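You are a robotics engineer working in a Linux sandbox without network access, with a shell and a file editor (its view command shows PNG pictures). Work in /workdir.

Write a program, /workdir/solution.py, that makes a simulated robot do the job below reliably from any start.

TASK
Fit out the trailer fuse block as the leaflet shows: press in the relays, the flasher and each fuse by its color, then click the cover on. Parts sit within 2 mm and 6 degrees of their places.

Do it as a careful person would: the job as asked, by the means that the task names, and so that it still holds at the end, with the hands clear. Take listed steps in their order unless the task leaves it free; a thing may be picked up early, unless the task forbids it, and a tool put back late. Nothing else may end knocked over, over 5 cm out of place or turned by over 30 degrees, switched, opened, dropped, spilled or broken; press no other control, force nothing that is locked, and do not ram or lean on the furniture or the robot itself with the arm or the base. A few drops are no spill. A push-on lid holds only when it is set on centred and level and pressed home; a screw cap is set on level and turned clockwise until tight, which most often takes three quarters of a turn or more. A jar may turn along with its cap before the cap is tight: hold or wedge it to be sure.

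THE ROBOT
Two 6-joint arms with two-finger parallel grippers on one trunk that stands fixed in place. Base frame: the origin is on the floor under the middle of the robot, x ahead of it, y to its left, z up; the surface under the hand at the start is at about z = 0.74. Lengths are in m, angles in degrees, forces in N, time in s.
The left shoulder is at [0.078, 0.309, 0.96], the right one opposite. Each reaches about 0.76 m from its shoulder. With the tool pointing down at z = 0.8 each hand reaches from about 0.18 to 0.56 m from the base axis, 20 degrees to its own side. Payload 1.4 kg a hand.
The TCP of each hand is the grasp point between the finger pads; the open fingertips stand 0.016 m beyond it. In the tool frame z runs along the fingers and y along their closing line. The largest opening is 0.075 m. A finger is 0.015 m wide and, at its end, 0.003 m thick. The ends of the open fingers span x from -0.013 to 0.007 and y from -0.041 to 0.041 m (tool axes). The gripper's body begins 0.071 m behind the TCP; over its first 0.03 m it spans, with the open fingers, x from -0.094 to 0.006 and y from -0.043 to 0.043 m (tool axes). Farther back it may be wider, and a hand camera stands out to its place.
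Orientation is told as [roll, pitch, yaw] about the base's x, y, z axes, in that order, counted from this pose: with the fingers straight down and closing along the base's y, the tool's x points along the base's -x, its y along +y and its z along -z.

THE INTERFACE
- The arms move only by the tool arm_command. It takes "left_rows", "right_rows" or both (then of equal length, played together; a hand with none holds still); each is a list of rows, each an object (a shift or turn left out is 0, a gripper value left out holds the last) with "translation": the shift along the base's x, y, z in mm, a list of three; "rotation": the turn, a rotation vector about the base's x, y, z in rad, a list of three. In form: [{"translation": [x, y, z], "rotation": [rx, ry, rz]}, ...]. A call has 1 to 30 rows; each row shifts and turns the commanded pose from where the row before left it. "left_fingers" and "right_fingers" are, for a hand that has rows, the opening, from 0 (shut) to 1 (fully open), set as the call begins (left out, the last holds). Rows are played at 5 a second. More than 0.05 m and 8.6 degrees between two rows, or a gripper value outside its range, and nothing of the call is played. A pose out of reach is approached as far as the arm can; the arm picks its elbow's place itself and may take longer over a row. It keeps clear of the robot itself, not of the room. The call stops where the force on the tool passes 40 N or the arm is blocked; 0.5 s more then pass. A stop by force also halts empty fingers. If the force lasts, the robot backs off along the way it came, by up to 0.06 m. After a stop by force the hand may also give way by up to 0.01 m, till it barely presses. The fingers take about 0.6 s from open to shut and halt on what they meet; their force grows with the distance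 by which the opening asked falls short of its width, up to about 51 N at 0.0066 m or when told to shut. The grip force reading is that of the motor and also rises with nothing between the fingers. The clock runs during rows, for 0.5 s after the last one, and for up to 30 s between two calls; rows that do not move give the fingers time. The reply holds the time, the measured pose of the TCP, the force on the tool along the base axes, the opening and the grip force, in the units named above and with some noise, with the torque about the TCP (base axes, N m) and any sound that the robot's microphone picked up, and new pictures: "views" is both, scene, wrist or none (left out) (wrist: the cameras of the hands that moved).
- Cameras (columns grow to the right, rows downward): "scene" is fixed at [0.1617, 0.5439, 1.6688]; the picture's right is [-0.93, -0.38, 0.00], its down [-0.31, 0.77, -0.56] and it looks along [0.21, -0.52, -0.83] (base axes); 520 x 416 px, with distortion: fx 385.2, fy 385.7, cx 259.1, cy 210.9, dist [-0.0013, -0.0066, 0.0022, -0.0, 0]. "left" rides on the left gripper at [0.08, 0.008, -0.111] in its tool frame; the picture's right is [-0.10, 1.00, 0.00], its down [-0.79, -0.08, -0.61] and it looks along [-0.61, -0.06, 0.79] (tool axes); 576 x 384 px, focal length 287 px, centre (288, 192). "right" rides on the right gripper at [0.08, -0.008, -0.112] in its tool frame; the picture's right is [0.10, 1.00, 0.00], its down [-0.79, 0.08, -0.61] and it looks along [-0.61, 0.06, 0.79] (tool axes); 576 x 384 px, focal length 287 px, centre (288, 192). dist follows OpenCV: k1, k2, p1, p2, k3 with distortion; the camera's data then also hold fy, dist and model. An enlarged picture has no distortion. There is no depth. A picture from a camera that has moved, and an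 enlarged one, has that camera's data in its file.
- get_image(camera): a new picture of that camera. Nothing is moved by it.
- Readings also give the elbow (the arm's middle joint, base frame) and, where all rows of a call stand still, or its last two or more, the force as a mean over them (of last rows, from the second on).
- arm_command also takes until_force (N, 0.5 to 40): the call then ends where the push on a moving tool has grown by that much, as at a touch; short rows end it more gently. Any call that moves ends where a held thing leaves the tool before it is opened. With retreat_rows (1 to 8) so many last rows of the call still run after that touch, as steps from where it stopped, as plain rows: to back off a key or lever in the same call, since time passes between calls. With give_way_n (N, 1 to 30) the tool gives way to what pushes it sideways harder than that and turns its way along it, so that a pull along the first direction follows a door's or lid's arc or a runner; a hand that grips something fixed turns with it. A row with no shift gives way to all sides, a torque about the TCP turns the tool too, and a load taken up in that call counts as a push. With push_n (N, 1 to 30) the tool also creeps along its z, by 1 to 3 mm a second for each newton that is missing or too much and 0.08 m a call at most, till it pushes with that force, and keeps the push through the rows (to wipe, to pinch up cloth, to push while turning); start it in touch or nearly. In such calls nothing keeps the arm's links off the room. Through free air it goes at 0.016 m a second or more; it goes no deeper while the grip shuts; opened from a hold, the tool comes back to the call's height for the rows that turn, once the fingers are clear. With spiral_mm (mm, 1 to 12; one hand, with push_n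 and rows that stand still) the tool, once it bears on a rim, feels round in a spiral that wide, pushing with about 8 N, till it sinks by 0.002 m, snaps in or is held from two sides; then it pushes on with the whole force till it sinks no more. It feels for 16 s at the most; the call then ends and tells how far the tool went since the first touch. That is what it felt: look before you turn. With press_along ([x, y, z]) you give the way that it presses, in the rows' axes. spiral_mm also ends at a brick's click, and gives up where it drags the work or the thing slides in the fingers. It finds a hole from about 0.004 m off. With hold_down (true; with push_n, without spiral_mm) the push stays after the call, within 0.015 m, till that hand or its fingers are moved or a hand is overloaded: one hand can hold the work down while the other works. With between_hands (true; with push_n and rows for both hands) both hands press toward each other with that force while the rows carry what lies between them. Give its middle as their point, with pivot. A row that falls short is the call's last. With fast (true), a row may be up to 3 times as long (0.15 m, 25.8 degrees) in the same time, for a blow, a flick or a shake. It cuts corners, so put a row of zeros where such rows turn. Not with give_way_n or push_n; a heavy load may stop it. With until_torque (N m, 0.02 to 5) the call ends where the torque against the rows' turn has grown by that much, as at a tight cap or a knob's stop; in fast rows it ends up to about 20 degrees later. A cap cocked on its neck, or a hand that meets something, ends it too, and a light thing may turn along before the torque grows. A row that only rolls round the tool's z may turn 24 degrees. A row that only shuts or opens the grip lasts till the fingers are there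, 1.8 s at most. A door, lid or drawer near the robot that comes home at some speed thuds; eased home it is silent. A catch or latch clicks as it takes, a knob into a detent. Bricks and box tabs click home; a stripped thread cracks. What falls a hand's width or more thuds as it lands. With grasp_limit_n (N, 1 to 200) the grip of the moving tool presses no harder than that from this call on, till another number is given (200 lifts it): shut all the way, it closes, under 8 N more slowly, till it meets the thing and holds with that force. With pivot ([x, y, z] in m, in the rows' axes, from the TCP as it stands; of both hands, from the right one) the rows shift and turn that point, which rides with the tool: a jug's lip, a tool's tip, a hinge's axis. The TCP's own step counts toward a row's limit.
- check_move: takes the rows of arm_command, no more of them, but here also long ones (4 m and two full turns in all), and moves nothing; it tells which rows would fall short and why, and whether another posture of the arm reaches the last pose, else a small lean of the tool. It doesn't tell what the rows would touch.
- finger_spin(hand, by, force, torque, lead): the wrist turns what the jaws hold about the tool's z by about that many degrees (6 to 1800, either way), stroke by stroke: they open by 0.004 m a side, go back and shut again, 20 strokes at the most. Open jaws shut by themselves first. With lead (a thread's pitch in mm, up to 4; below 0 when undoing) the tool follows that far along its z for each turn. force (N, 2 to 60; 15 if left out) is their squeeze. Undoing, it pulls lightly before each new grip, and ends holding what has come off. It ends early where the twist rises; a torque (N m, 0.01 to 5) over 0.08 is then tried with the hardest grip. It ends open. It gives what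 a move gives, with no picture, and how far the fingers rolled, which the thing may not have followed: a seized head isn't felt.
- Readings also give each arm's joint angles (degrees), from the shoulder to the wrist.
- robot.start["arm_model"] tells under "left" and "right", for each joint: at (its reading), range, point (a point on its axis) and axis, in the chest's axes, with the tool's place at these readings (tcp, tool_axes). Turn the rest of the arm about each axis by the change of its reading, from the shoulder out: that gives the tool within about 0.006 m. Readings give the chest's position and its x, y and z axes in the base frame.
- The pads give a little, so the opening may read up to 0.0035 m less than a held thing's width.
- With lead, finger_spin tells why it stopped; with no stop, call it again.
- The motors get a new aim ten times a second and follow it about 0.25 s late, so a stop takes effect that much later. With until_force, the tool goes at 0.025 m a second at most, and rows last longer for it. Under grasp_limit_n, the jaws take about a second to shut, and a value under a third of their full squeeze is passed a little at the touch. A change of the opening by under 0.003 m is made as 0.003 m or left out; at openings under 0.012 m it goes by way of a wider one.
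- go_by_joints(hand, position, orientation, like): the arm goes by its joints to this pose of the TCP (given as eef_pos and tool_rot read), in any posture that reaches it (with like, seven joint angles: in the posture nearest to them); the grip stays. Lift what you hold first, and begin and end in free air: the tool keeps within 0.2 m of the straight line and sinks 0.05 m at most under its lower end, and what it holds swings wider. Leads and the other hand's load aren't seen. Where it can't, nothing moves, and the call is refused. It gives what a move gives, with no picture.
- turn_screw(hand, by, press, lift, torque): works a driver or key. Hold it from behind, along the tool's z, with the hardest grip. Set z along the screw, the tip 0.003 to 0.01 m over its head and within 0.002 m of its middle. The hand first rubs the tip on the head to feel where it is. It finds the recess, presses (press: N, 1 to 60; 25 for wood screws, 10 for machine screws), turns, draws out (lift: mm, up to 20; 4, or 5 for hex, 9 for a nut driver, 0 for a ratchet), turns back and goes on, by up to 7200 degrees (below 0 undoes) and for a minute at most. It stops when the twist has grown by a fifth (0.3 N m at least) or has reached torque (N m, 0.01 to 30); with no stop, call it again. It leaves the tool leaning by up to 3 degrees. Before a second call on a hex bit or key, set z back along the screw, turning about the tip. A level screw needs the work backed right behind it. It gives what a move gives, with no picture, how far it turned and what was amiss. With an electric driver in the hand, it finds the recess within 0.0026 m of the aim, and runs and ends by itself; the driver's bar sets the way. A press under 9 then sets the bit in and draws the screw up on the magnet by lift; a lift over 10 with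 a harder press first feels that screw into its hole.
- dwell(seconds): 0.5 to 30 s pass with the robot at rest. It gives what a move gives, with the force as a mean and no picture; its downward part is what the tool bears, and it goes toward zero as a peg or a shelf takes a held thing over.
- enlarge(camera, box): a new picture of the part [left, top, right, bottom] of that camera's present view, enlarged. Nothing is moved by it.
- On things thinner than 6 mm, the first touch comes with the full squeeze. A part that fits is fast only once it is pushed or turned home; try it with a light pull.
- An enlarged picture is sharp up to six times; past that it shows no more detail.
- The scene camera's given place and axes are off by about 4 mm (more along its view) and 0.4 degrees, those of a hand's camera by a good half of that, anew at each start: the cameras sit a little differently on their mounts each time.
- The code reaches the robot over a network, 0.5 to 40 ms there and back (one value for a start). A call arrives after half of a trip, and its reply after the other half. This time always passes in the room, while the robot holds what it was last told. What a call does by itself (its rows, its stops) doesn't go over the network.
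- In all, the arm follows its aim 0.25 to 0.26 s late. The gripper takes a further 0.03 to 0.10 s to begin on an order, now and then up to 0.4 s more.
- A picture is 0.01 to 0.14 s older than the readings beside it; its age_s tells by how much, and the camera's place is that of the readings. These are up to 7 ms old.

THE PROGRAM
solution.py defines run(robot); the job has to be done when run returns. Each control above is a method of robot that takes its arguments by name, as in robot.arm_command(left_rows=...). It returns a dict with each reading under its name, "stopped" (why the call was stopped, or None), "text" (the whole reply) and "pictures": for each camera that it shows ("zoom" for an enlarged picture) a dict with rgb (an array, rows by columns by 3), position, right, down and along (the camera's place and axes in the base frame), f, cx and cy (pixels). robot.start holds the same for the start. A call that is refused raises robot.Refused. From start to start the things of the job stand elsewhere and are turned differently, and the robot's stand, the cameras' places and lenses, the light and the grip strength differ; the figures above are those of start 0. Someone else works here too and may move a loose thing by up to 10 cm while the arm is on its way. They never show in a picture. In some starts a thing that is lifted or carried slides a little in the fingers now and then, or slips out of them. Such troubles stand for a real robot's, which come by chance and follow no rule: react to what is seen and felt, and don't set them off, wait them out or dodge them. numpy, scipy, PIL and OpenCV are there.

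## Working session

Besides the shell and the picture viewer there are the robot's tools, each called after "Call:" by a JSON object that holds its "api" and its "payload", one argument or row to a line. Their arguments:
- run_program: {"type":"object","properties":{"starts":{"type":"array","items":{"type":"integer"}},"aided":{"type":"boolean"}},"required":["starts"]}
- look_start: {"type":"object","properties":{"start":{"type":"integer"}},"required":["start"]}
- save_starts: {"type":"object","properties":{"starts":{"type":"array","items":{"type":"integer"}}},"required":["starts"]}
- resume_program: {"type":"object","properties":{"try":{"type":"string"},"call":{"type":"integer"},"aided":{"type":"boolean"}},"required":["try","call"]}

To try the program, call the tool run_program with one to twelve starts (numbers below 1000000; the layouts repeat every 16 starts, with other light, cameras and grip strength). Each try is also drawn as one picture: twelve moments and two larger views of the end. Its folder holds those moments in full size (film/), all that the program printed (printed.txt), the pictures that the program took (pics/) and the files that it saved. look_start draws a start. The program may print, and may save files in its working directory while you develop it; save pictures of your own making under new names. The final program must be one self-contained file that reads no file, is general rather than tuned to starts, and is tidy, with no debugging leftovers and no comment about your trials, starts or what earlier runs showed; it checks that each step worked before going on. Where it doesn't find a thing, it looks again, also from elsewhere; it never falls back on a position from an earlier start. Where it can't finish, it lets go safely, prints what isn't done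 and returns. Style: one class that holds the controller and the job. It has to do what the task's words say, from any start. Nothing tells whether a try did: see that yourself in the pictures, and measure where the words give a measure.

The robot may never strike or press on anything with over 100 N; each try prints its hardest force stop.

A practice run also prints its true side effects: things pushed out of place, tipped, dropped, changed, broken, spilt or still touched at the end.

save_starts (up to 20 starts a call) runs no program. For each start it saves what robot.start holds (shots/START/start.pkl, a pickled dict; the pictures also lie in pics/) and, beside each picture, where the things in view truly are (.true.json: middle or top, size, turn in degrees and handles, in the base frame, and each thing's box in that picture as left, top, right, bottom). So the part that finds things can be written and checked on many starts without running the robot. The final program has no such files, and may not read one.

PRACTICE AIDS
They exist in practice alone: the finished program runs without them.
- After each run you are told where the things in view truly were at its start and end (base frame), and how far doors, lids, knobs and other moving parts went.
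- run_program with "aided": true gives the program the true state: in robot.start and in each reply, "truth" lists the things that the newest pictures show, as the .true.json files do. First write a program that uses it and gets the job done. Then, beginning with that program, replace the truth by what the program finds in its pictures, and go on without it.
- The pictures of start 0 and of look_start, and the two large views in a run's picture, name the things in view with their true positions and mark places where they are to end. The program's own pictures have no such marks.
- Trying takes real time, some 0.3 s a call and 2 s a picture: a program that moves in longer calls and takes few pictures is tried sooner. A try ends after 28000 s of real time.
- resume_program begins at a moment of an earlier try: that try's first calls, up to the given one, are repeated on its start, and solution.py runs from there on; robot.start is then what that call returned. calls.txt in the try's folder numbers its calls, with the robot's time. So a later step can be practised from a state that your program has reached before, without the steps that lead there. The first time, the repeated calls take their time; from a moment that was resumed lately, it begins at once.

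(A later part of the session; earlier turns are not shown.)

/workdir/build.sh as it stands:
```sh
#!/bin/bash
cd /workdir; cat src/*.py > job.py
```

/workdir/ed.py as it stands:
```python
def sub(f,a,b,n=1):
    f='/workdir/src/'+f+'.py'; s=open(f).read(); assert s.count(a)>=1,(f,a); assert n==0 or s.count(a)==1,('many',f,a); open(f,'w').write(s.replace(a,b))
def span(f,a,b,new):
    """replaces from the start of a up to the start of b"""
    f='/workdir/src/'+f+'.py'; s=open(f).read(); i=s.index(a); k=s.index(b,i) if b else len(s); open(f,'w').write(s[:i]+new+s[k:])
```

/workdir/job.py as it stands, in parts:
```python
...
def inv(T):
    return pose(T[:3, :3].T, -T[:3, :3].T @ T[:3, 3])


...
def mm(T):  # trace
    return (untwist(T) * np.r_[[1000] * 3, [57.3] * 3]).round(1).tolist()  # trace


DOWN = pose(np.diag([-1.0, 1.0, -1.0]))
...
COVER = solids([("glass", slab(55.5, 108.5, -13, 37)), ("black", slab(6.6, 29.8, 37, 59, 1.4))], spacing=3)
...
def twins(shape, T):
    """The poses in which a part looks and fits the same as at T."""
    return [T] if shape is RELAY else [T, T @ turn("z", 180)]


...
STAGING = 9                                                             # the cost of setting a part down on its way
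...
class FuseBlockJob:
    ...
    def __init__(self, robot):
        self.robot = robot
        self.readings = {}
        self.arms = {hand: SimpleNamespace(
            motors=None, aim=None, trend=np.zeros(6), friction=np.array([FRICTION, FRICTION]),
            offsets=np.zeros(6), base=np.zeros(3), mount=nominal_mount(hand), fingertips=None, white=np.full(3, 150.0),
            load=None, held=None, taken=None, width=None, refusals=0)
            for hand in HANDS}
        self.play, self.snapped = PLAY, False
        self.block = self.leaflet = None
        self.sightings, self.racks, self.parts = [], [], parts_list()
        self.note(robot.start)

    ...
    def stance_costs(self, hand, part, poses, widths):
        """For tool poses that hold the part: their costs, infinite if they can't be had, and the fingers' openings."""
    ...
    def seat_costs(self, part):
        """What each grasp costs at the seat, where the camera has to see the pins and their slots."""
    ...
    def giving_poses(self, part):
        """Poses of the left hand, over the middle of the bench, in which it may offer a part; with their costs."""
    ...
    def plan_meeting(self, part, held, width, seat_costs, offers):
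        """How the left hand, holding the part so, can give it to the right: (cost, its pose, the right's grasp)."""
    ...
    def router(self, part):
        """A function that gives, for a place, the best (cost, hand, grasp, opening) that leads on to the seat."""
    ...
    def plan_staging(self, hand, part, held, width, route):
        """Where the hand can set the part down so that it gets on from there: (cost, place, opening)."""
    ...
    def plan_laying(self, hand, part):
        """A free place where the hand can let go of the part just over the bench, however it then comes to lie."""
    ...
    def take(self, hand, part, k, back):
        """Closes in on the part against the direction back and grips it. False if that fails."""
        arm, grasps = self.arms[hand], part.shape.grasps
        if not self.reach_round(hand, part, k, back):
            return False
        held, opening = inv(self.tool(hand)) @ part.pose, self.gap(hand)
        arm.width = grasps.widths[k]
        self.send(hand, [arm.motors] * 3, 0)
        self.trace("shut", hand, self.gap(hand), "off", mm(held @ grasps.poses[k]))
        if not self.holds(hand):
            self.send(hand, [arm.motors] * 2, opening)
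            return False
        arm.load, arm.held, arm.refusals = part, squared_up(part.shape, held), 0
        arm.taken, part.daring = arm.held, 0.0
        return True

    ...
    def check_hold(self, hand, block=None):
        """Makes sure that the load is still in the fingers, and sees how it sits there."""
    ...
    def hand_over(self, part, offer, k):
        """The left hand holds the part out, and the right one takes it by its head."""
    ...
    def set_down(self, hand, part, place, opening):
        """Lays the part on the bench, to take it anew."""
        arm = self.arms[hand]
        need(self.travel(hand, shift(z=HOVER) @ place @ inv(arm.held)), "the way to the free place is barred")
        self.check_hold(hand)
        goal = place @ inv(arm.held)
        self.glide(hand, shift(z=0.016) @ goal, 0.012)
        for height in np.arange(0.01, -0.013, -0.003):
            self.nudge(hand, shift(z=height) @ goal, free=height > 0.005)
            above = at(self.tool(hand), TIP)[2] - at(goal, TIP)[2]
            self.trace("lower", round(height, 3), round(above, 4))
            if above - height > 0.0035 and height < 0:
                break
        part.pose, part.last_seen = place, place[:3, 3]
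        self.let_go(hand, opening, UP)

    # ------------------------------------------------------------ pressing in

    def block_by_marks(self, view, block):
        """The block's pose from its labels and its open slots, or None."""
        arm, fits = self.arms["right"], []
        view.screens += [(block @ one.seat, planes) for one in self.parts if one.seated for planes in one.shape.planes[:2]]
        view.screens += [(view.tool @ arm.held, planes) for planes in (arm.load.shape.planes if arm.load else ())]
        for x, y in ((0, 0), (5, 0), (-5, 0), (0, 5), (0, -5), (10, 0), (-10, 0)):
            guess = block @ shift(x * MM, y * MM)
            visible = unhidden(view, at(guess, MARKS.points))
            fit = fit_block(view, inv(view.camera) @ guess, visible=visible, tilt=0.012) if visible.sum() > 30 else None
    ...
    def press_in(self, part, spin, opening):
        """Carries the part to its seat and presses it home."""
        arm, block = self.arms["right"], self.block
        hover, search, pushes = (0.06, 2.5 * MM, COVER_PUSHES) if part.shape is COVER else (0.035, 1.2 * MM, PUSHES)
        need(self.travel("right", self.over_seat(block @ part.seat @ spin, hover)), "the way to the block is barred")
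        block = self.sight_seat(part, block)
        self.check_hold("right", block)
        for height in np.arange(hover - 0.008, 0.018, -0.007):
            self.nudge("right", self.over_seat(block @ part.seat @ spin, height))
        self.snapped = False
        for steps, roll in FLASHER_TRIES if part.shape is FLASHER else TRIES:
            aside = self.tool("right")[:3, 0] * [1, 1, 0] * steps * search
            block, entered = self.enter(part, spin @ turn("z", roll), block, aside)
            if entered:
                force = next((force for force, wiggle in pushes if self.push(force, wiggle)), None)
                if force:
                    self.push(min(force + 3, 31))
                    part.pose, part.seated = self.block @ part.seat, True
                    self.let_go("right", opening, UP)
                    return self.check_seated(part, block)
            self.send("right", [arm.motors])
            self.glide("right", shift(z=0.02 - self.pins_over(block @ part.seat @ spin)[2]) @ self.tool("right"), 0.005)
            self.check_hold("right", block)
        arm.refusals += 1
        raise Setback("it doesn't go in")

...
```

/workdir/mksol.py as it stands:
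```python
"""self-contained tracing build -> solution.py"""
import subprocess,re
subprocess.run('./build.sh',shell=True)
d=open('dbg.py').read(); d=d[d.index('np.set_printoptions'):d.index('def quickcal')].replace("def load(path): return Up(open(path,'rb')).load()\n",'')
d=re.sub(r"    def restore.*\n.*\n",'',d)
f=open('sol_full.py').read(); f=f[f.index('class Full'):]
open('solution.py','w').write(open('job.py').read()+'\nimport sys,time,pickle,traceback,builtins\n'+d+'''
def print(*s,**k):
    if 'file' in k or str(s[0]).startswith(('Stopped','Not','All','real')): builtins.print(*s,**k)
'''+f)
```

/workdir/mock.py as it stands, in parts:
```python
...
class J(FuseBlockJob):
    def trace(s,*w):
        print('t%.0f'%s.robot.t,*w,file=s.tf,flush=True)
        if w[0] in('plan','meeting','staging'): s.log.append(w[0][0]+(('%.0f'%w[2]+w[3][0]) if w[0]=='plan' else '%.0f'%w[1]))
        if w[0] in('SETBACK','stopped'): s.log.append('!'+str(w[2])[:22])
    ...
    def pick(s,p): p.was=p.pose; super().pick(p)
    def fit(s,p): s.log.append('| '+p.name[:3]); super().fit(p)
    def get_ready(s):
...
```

```bash
cd /workdir && export OMP_NUM_THREADS=1 && grep -B3 -A3 "SETBACK purple fuse the way" v/mock12.txt | head -20 | cut -c1-200; python3 - <<'E'
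from ed import *
span('r_run','        self.check_hold(hand)\n','    def fit(','''        self.check_hold(hand)
        arm, meeting = self.arms[hand], (np.inf,)
        if hand == "right":
            spins = np.array(twins(part.shape, np.eye(4)))
            costs, openings = self.stance_costs(hand, part, self.block @ part.seat @ spins @ inv(arm.held),
                                                np.full(len(spins), arm.width))
            self.trace("seating", costs.round(1), openings)
            if costs.min() < np.inf and arm.held[2, 2] < -0.45 and arm.attempts < 2:
                arm.attempts += 1
                return self.press_in(part, spins[costs.argmin()], openings[costs.argmin()])
        elif part.shape is not COVER and arm.attempts < 4:
            meeting = self.plan_meeting(part, arm.held, arm.width, self.seat_costs(part), self.giving_poses(part))
            self.trace("meeting", round(meeting[0], 1), meeting[2] is not None and (part.shape.grasps.names[meeting[2]], mm(meeting[1] @ DOWN)))
        if meeting[0] > STAGING:
            cost, *staging = self.plan_staging(hand, part, arm.held, arm.width, self.router(part))
            self.trace("staging", cost, staging[0] is not None and mm(staging[0]))
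            if cost + STAGING - 4 <= meeting[0]:
                return self.set_down(hand, part, *(staging if np.isfinite(cost) else self.plan_laying(hand, part)))
        arm.attempts += 1
        self.hand_over(part, *meeting[1:])

''')
sub('q_act','''        arm.refusals += 1
''','')
sub('q_act','arm.refusals =','arm.attempts =')
sub('m_core','refusals=0','attempts=0')
E
./build.sh; (python3 mock.py 0 12   & python3 mock.py 2 12 ; wait); grep "plan \(gre\|pur\|ora\)" v/mock12.txt
```

```text
12 | lef p4l m1 | rig p14l m2 | fla p9l m2 | red p2r | gre pinfr !no grasp reaches it p14l m16 s4 p4l m2 | yel p12l minf s4 p4l m2 | pur pinfr !no grasp reaches it pinfr !no grasp reaches it p15l m18 s4 p4l m2 | blu p4l m2 | ora pinfr !no grasp reaches it p8l m2 | cov p1r ['All parts are pressed in and the cover is on.'] sim 510 real 73
12 | lef p4l m2 | rig p19l minf s4 p4l m2 | fla p6l m2 | red p2r | gre pinfr !no grasp reaches it p14l minf s4 p4l m2 | yel p5l m2 | pur pinfr !no grasp reaches it pinfr !no grasp reaches it p15l minf s4 p4l m2 | blu p10l minf s4 p4l m2 | ora pinfr !no grasp reaches it p14r s4 p4l m2 | cov p1r ['All parts are pressed in and the cover is on.'] sim 568 real 89
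t193 lowert192 plan green fuse 14.1 left 257 [180.   0. -21.   8.  99.] 0.04815
t195 sight gt197 plan green fuse 3.7 left 79 [ 90. -90.  -3.   7.   0.] 0.0431
t216 plan green fuse 3.7 left 79 [ 90. -90.  -3.   7.   0.] 0.0431
t321 plan purple fuse inf right 0 [  0. -55.   0.   8.   0.] 0.0179
t321 plan purple fuse inf right 0 [  0. -55.   0.   8.   0.] 0.0179
t321 plan purple fuse 14.6 left 270 [180. 180. -21.  -8.  99.] 0.03915
t345   nudge left [-0.   -0.99 -0.01  1.    0.    0.  ] left [-0.    0. t335 plan purple fuse 3.7 left 79 [ 90. -90.  -3.   7.   0.] 0.0431
tt346 plan purple fuse 3.7 left 79 [ 90. -90.  -3.   7.   0.] 0.0431
t455 plan orange fuse inf right 0 [  0. -55.   0.   8.   0.] 0.0179
t455 plan orange fuse 14.2 right 207 [270.  75.  -2.   7.  -8.] 0.0341
t479 plan orange fuse 3.8 left 79 [ 90. -90.  -3.   7.   0.] 0.0431
```

```bash
cd /workdir && ls && wc -l src/*.py && ls runs | tail -8
```

```text
__pycache__
build.sh
cal.pkl
dbg.py
dev.py
ed.py
err.py
final.py
final_solution.py
job.py
kin.py
mksol.py
mock.py
mont.py
moved.py
ov.py
ov2.py
pics
runs
shots
show.py
sm.py
sol_full.py
solution.py
src
src_018
src_023
start0
t1.py
t10.py
t11.py
t12.py
t13.py
t14.py
t15.py
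t16.py
t17.py
t18.py
t19.py
t2.py
t20.py
t21.py
t22.py
t23.py
t24.py
t25.py
t26.py
t27.py
t28.py
t29.py
t3.py
t30.py
t31.py
t32.py
t33.py
t34.py
t35.py
t36.py
t37.py
t38.py
t39.py
t4.py
t40.py
t41.py
t42.py
t43.py
t44.py
t45.py
t46.py
t47.py
t48.py
t49.py
t5.py
t50.py
t6.py
t7.py
t8.py
t9.py
tr.py
tv.sh
v
vis.py
   218 src/a_geometry.py
   132 src/b_block.py
   102 src/c_room.py
    94 src/d_parts.py
   113 src/e_fit.py
   274 src/f_bench.py
    86 src/g_grasp.py
   326 src/m_core.py
    65 src/n_cal.py
   129 src/o_search.py
   157 src/p_plan.py
   315 src/q_act.py
    71 src/r_run.py
  2082 total
028_start81
028_start83
028_start84
029_start85
029_start89
029_start90
029_start92
030_start12
```

```bash
cd /workdir && ./build.sh; python3 mksol.py; wc -l solution.py; cat src/m_core.py
```

```text
2142 solution.py

# ---------------------------------------------------------------- the job

OTHER = {"left": "right", "right": "left"}
REST = {hand: tool_pose((0.29, -0.3 * SIDE[hand], 0.95)) for hand in HANDS}
AWAY = {hand: tool_pose((0.24, -0.46 * SIDE[hand], 0.96), -40 * SIDE[hand]) for hand in HANDS}
USUAL_POSTURE = np.array([25, 35, 95, 50, 90, 25.0])
FUSE_SLOTS = ("yellow", "green", "red", "orange", "blue", "purple")     # from left to right
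CONVINCING = 0.33                                                       # the rating from which a fit is believed
STAGING = 9                                                             # the cost of setting a part down on its way
PUSHES = ((10, 0), (13, 0), (16, 0), (19, 0), (19, 4), (19, -8), (22, 11), (22, -14), (25, 7))      # N, degrees
TRIES = ((0, 0), (0, 0), (1, 0), (-1, 0), (2, 0), (-2, 0))              # steps aside and degrees round the seat's axis
FLASHER_TRIES = ((0, 0), (0, 0), (1, 0), (-1, 0), (0, 24), (0, -24))
ROCKING = (7, 12, 4, -4, -12, -12, -4, 4, 12, 12, 4, -4, -12, -12, -4, 0, 0)     # degrees
COVER_PUSHES = [(force, 0) for force in range(10, 32, 3)]
Setback = InterruptedError


def need(done, failure):
    if not done:
        raise Setback(failure)


def parts_list():
    """The parts in the leaflet's order, each with its seat in the block's frame."""
    rows = [("left relay", RELAY, None, RELAY_ROW, RELAY_SPACING), ("right relay", RELAY, None, RELAY_ROW, -RELAY_SPACING),
            ("flasher", FLASHER, None, RELAY_ROW, 0)]
    rows += [(f"{colour} fuse", FUSE, colour, FUSE_ROW, (2.5 - FUSE_SLOTS.index(colour)) * FUSE_PITCH)
             for colour in ("red", "green", "yellow", "purple", "blue", "orange")]
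    return [SimpleNamespace(name=name, shape=shape, colour=colour, seat=shift(x * MM, y * MM), pose=None, last_seen=None,
                            seated=False, daring=0.0, failed_offers=[], misses=np.zeros(len(shape.grasps.costs)))
            for name, shape, colour, x, y in rows + [("cover", COVER, None, 0.8, 0)]]


FILLING = solids([(material, np.array(corners) + part.seat[:3, 3] / MM)
                  for part in parts_list()[:-1] for material, corners in part.shape.pieces[:2]], spacing=3)


class FuseBlockJob:
    """Controller and job. Poses are 4 x 4 matrices in the base frame, corrected by the calibration."""

    def __init__(self, robot):
        self.robot = robot
        self.readings = {}
        self.arms = {hand: SimpleNamespace(
            motors=None, aim=None, trend=np.zeros(6), friction=np.array([FRICTION, FRICTION]),
            offsets=np.zeros(6), base=np.zeros(3), mount=nominal_mount(hand), fingertips=None, white=np.full(3, 150.0),
            load=None, held=None, taken=None, width=None, attempts=0)
            for hand in HANDS}
        self.play, self.snapped = PLAY, False
        self.block = self.leaflet = None
        self.sightings, self.racks, self.parts = [], [], parts_list()
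        self.note(robot.start)

    # ------------------------------------------------------------ readings

    def note(self, reply):
        self.readings.update(reply)
        self.snapped |= any("heard" in line and ("snap" in line or "click" in line)
                            for line in reply.get("text", "").splitlines())
        if "heard" in reply.get("text", ""): self.trace([l for l in reply["text"].splitlines() if "heard" in l])  # trace
        for hand, arm in self.arms.items():
            turned = Rotation.from_euler("xyz", self.readings[f"{hand}_tool_rot"], degrees=True).as_matrix()
            motors = inverse(hand, pose(turned, self.readings[f"{hand}_eef_pos"]) @ DOWN)
            told = np.delete(self.readings[f"{hand}_joint angles"], 2)
            motors = np.where(abs(motors - told) < 0.3, (motors + told) / 2, told)
            if arm.motors is not None:
                moved = motors - arm.motors
                arm.trend = np.clip(arm.trend + np.where(abs(moved) > 0.09, moved / 0.125, 0), -1, 1)
            arm.motors = motors
        return reply

    def links(self, hand):
        arm = self.arms[hand]
        sag, side = give(hand, arm.motors, arm.trend)
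        return arm.motors + arm.offsets + sag + self.play * side

    def pose_at(self, hand, links):
        return shift(*self.arms[hand].base) @ forward(hand, links)

    def solve(self, hand, poses):
        return inverse(hand, shift(*-self.arms[hand].base) @ poses)

    def tool(self, hand):
        return self.pose_at(hand, self.links(hand))

    def gap(self, hand):
        return self.readings[f"{hand}_finger_gap"]

    def force(self, hand):
        return np.array(self.readings[f"{hand}_wrist_force"])

    def look(self, hand, point=None, zoom=1.0):
        """A picture from a hand's camera, enlarged about a point if zoom is over 1."""
        arm, other = self.arms[hand], self.arms[OTHER[hand]]
        for _ in range(4):
            before = arm.motors
            if zoom > 1:
                wide = SimpleNamespace(camera=self.tool(hand) @ arm.mount, f=FOCAL, centre=PICTURE / 2)
                size = (PICTURE / zoom).astype(int)
                corner = np.clip(project(wide, point) - size / 2, 0, PICTURE - size).astype(int)
                reply = self.robot.enlarge(camera=hand, box=[int(v) for v in (*corner, *(corner + size))])
            else:
                reply = self.robot.get_image(camera=hand)
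            picture = self.note(reply)["pictures"]["zoom" if zoom > 1 else hand]
            if abs(arm.motors - before).max() < 0.5:
                break
            self.trace("still moving", (arm.motors - before).round(2))
        tools = {h: self.tool(h) for h in HANDS}
        if other.load and not arm.load:
            tools[OTHER[hand]] = other.load.pose @ inv(other.held)
        screens = [(tools[h] @ shift(y=side * self.gap(h) / 2), FINGERS[side]) for h in HANDS for side in (-1, 1)]
        return SimpleNamespace(hand=hand, tool=tools[hand], camera=tools[hand] @ arm.mount, motors=arm.motors,
                               trend=arm.trend, white=arm.white, tops=[], rgb=picture["rgb"], f=picture["f"],
                               centre=np.array([picture["cx"], picture["cy"]]) - 0.5,
                               screens=screens + [(T, GRIPPER) for T in tools.values()])

    # ------------------------------------------------------------ motion

    def motors_for(self, hand, links, trend=0.0):
        sag, side = give(hand, links, trend)
        return links - self.arms[hand].offsets - sag - self.play * side

    def lead(self, hand, links, way):
        """How far the aims have to be ahead of the joints to keep them turning this way (-1 to 1)."""
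        return way * (np.where(way > 0, *self.arms[hand].friction[::-1]) + DRAG * abs(weight_on(hand, links)))

    def anchor(self, hand):
        """Sets the arm's aim to where it stands, so that the aim is known."""
        arm = self.arms[hand]
        motors = np.clip(arm.motors, LOWEST, HIGHEST)
        T = forward(hand, motors)
        angles = Rotation.from_matrix((T @ DOWN)[:3, :3]).as_euler("xyz", degrees=True)
        self.note(self.robot.go_by_joints(hand=hand, position=T[:3, 3].tolist(), orientation=angles.tolist()))
        arm.aim = motors

    def send(self, hand, aims, opening=None, **options):
        """Plays joint aims, one to a row. False if the arm was stopped or fell short; both arms then lose their aims."""
        arm = self.arms[hand]
        if arm.aim is None:
            self.anchor(hand)
        if opening is not None:
            options[f"{hand}_fingers"] = float(np.clip(opening / WIDEST, 0, 1))
        aims = np.clip(aims, LOWEST + 0.3, HIGHEST - 0.3)
        rows, last = [], forward(hand, arm.aim)
        for T in (forward(hand, aim) for aim in aims):
            move, turning = T[:3, 3] - last[:3, 3], rotvec(T[:3, :3] @ last[:3, :3].T)
            pieces = int(max(np.linalg.norm(move) / 0.049, np.linalg.norm(turning) / np.radians(8.5))) + 1
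            rows += [{"translation": (move / pieces / MM).tolist(), "rotation": (turning / pieces).tolist()}] * pieces
            last = T
        for first in range(0, len(rows), 30):
            try:
                reply = self.note(self.robot.arm_command(**{f"{hand}_rows": rows[first:first + 30]}, **options))
            except self.robot.Refused as refusal:
                reply = {"stopped": refusal, "text": ""}
            options.pop(f"{hand}_fingers", None)
            if reply["stopped"] or "short" in reply["text"]:
                self.trace("stopped", hand, reply["stopped"], [l for l in reply["text"].split("\n") if "short" in l])
                arm.aim = self.arms[OTHER[hand]].aim = None
                return False
        arm.aim = aims[-1]
        return True

    def follow(self, hand, path, **options):
        """Leads the links along a path of joint angles, each aim ahead of its joint by the friction."""
        arm = self.arms[hand]
        last, trend, aims = self.links(hand), arm.trend, []
        final = path[-1] - np.vstack([last, path])[-2]
        fast = int(abs(final).max() > 4)
        for links in [*path[:-1], *(path[-1] - np.outer((0.4, 0.12, 0) if fast else (0,), final))]:
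            way = np.clip((links - last) / 0.04, -1, 1)
            trend = np.clip(trend + (links - last) / 0.125, -1, 1)
            aims.append(self.motors_for(hand, links, trend) + self.lead(hand, links, way))
            last = links
        return self.send(hand, aims + aims[-1:] * fast, **options)

    def line(self, hand, start, goal, pace=0.03, turning=7.0):
        """Joint angles along a straight way, a row's worth apart."""
        count = int(max(np.linalg.norm(goal[:3, 3] - start[:3, 3]) / pace, angle_between(start, goal) / turning)) + 1
        return self.solve(hand, np.array([between(start, goal, (k + 1) / count) for k in range(count)]))

    def swing(self, hand, start, goal):
        """Joint angles along the way on which all joints turn evenly."""
        first, last = self.solve(hand, start), self.solve(hand, goal)
        fine = np.linspace(first, last, 13)
        poses = [forward(hand, q) for q in fine]
        count = max(max(np.linalg.norm(a[:3, 3] - b[:3, 3]) / 0.042, angle_between(a, b) / 7.5)
                    for a, b in zip(poses, poses[1:])) * 12
        return np.linspace(first, last, int(max(count, abs(last - first).max() / 12)) + 2)[1:]

    def glide(self, hand, goal, pace=0.02, **options):
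        path = self.line(hand, self.tool(hand), goal, pace)
        return not np.isnan(path).any() and self.follow(hand, path, **options)

    def nudge(self, hand, goal, free=True):
        """One small step to a pose. In free air, what the joints fall short by tells their friction."""
        arm = self.arms[hand]
        if arm.aim is None:
            self.anchor(hand)
        wanted = self.solve(hand, goal) - self.links(hand)
        if np.isnan(wanted).any():
            return False
        way = np.sign(wanted) * (abs(wanted) > 0.07)
        slack = self.play * (way - arm.trend) * abs(way) * [1, 0, 0, 0, 0.5, 1]
        lead = self.lead(hand, arm.motors, way)
        aim = np.where(way != 0, arm.motors + wanted + slack + lead, arm.aim)
        if not self.send(hand, [aim]):
            return False
        self.trace("  nudge", hand, wanted.round(2), "left", (self.solve(hand, goal) - self.links(hand)).round(2),
                   "lag", (aim - arm.motors).round(2))
        for j in np.flatnonzero(way * free):
            friction = arm.friction[int(way[j] > 0)]
            friction[j] = np.clip(friction[j] + 0.45 * way[j] * (aim - arm.motors - lead)[j], FRICTION[j] - 0.8, FRICTION[j] + 1.2)
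        return True

    def close_in(self, hand, goal, back, distance, tolerance, tries, free=True):
        """Nudges the fingers' ends to a distance from a pose, along back. Gives how far aside and short they stay."""
        aside = short = np.inf
        for _ in range(tries):
            if not self.nudge(hand, shift(*back * distance) @ goal, free):
                return np.inf, np.inf
            miss = at(self.tool(hand), TIP) - at(goal, TIP) - back * distance
            aside, short = np.linalg.norm(np.cross(miss, back)), abs(miss @ back)
            self.trace("approach", hand, round(distance, 3), (miss / MM).round(1))
            if aside < tolerance and (distance or short < tolerance):
                break
        return aside, short

    def travel(self, hand, goal, opening=None, beside=False):
        """Goes to a pose by the lowest way that keeps clear of the bench. The other arm makes room, unless beside."""
        other, start, ends = OTHER[hand], self.tool(hand), np.array([self.links(hand), self.solve(hand, goal)])
        balls, boxes = self.loaded_hand(hand, max(self.gap(hand), opening or 0)), [CLUTTER] + self.obstacles()
        if joint_room(ends[1]) < 0:
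            return False

        def apart(path):
            there = self.arm_balls(other, self.links(other), self.loaded_hand(other, self.gap(other)))
            return min(ball_distance(self.arm_balls(hand, q, balls), there) for q in path)

        def room_on(path):
            room = clearances(hand, np.array([self.pose_at(hand, q) for q in path]), balls, boxes).min(0)
            return np.r_[room, apart(path) - 0.008 if beside else 1]

        needed, ways = np.minimum(0.022, room_on(ends) - 0.002), []
        raised = [[shift(z=max(0, level - T[2, 3])) @ T for T in (start, goal)] for level in (0.85, 0.89, 0.94, 1.0)]
        homeward = [[raised[k][0], via[hand], raised[k][1]] for via in (REST, AWAY) for k in (0, 2)]
        bowed = [[shift(*bow) @ self.pose_at(hand, ends[0] + (ends[1] - ends[0]) * t)] for t in (0.7, 0.4)
                 for bow in itertools.product((0, -0.05, 0.05), (-0.07 * SIDE[hand], 0), (0.06, 0))]
        for stops in [[]] + raised + homeward + bowed:
            stops = [start] + [T for T in stops if joint_room(self.solve(hand, T)) > 1] + [goal]
            path = np.vstack([self.swing(hand, a, b) for a, b in zip(stops, stops[1:]) if not np.allclose(a, b)]
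                             or ends[1:])
            room = room_on(np.vstack([path, (path + np.vstack([ends[0], path[:-1]])) / 2]))
            ways.append(((room - needed).min(), (room >= np.minimum(needed, 0.006)).all(), path))
            if ways[-1][0] >= 0 or (len(ways) > 8 and any(way[1] for way in ways)):
                break
        spare, passable, path = max(ways, key=lambda way: (way[1], way[0]))
        self.trace("travel", hand, goal[:3, 3].round(3), "ways", len(ways), "rows", len(path), "spare %.3f %.3f" % (spare, needed.min()), passable)
        if passable and not beside and apart(path) < 0.05:
            self.travel(other, AWAY[other], beside=True)
            passable = apart(path) > min(0.02, apart(ends[:1]) - 0.002)
        return passable and self.follow(hand, path, opening=opening)

    def loaded_hand(self, hand, gap):
        arm = self.arms[hand]
        return np.vstack([hand_balls(gap)] + ([moved(arm.held, part_balls(arm.load.shape))] if arm.load else []))

    def arm_balls(self, hand, links, balls):
        """Balls in the base frame that fill the arm's links, and then the hand's."""
        return moved(shift(*self.arms[hand].base), np.vstack([link_balls(hand, links), moved(forward(hand, links), balls)]))

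    # ------------------------------------------------------------ calibration

    def sight_block(self, view, span=0.04):
        """Finds the block in a view and keeps the sighting for the calibration."""
        fit = find_block(view, inv(view.camera) @ self.block, span)
        if fit:
            sag, side = give(view.hand, view.motors, view.trend)
            self.sightings.append(SimpleNamespace(hand=view.hand, fit=fit, links=view.motors + sag, side=side))
            self.calibrate()
        return fit

    def calibrate(self):
        """Fits the block's place, the backlash, the arms' errors and the cameras' mounts to all sightings."""
        slop = np.diag(np.r_[[0.7 * MM] * 3, [np.radians(0.15)] * 3] ** 2)
        whiten = [np.linalg.inv(np.linalg.cholesky(slop + s.fit.spread)) for s in self.sightings]
        per_arm = np.r_[0.4, 0.5, 0.5, 4, 4, 4, np.array([3, 4, 3, 1.7, 1.7, 3.5]) * MM, [np.radians(0.25)] * 3]
        doubt = np.r_[0.2, 0.2, 0.5 * MM, 5, 1, [0.4] * 6, per_arm, per_arm]
        usual = np.r_[self.block[:2, 3], TABLE_Z + BLOCK_HEIGHT, np.zeros(len(doubt) - 3)]

        def unpack(x):
            arms = {}
            for hand, y in zip(HANDS, x[11:].reshape(2, -1)):
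                drift = (forward(hand, USUAL_POSTURE + y[:6]) - forward(hand, USUAL_POSTURE))[:3, 3]
                arms[hand] = y[:6], y[6:9] - drift, nominal_mount(hand) @ twist(y[9:])
            return shift(*x[:3]) @ turn("z", x[3]), PLAY * np.exp(x[4] + x[5:11]), arms

        def misfit(x):
            block, play, arms = unpack(x)
            out = [(x - usual) / doubt]
            for s, W in zip(self.sightings, whiten):
                offsets, base, mount = arms[s.hand]
                camera = shift(*base) @ forward(s.hand, s.links + offsets + play * s.side) @ mount
                miss = W @ untwist(inv(camera @ s.fit.pose) @ block)
                out.append(miss / (1 + (miss / 3) ** 2) ** 0.25)
            for hand, arm in self.arms.items():
                if arm.fingertips is not None:
                    tips = at(inv(arms[hand][2]), FINGERTIPS)
                    out.append((tips[:, :2] / tips[:, 2:] - arm.fingertips).ravel() / 0.001)
            return np.concatenate(out)

        x = least_squares(misfit, usual, x_scale=np.minimum(doubt, np.r_[0.01, 0.01, doubt[2:]]), max_nfev=12).x
        self.block, self.play, arms = unpack(x)
        for hand, arm in self.arms.items():
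            arm.offsets, arm.base, arm.mount = arms[hand]
        self.trace("calibrated", x[:4], "rms %.2f" % misfit(x)[len(x):].std(), self.play.round(2), *[(y[:6].round(1), (y[6:12] / MM).round(1)) for y in x[11:].reshape(2, -1)])

    def view_pose(self, hand, target, distance, yaw, lean, side=0.0, row=100):
        """The tool's pose from which its camera sees the target at this distance, in this picture row."""
        T = turn("z", yaw) @ turn("x", side) @ tool_pose((0, 0, 0), 0, lean)
        ray = unit(np.array([0, (row - 192) / 287, 1]))
        return shift(*(target - at(T @ self.arms[hand].mount, ray * distance))) @ T

    def trace(self, *words):
        pass
```

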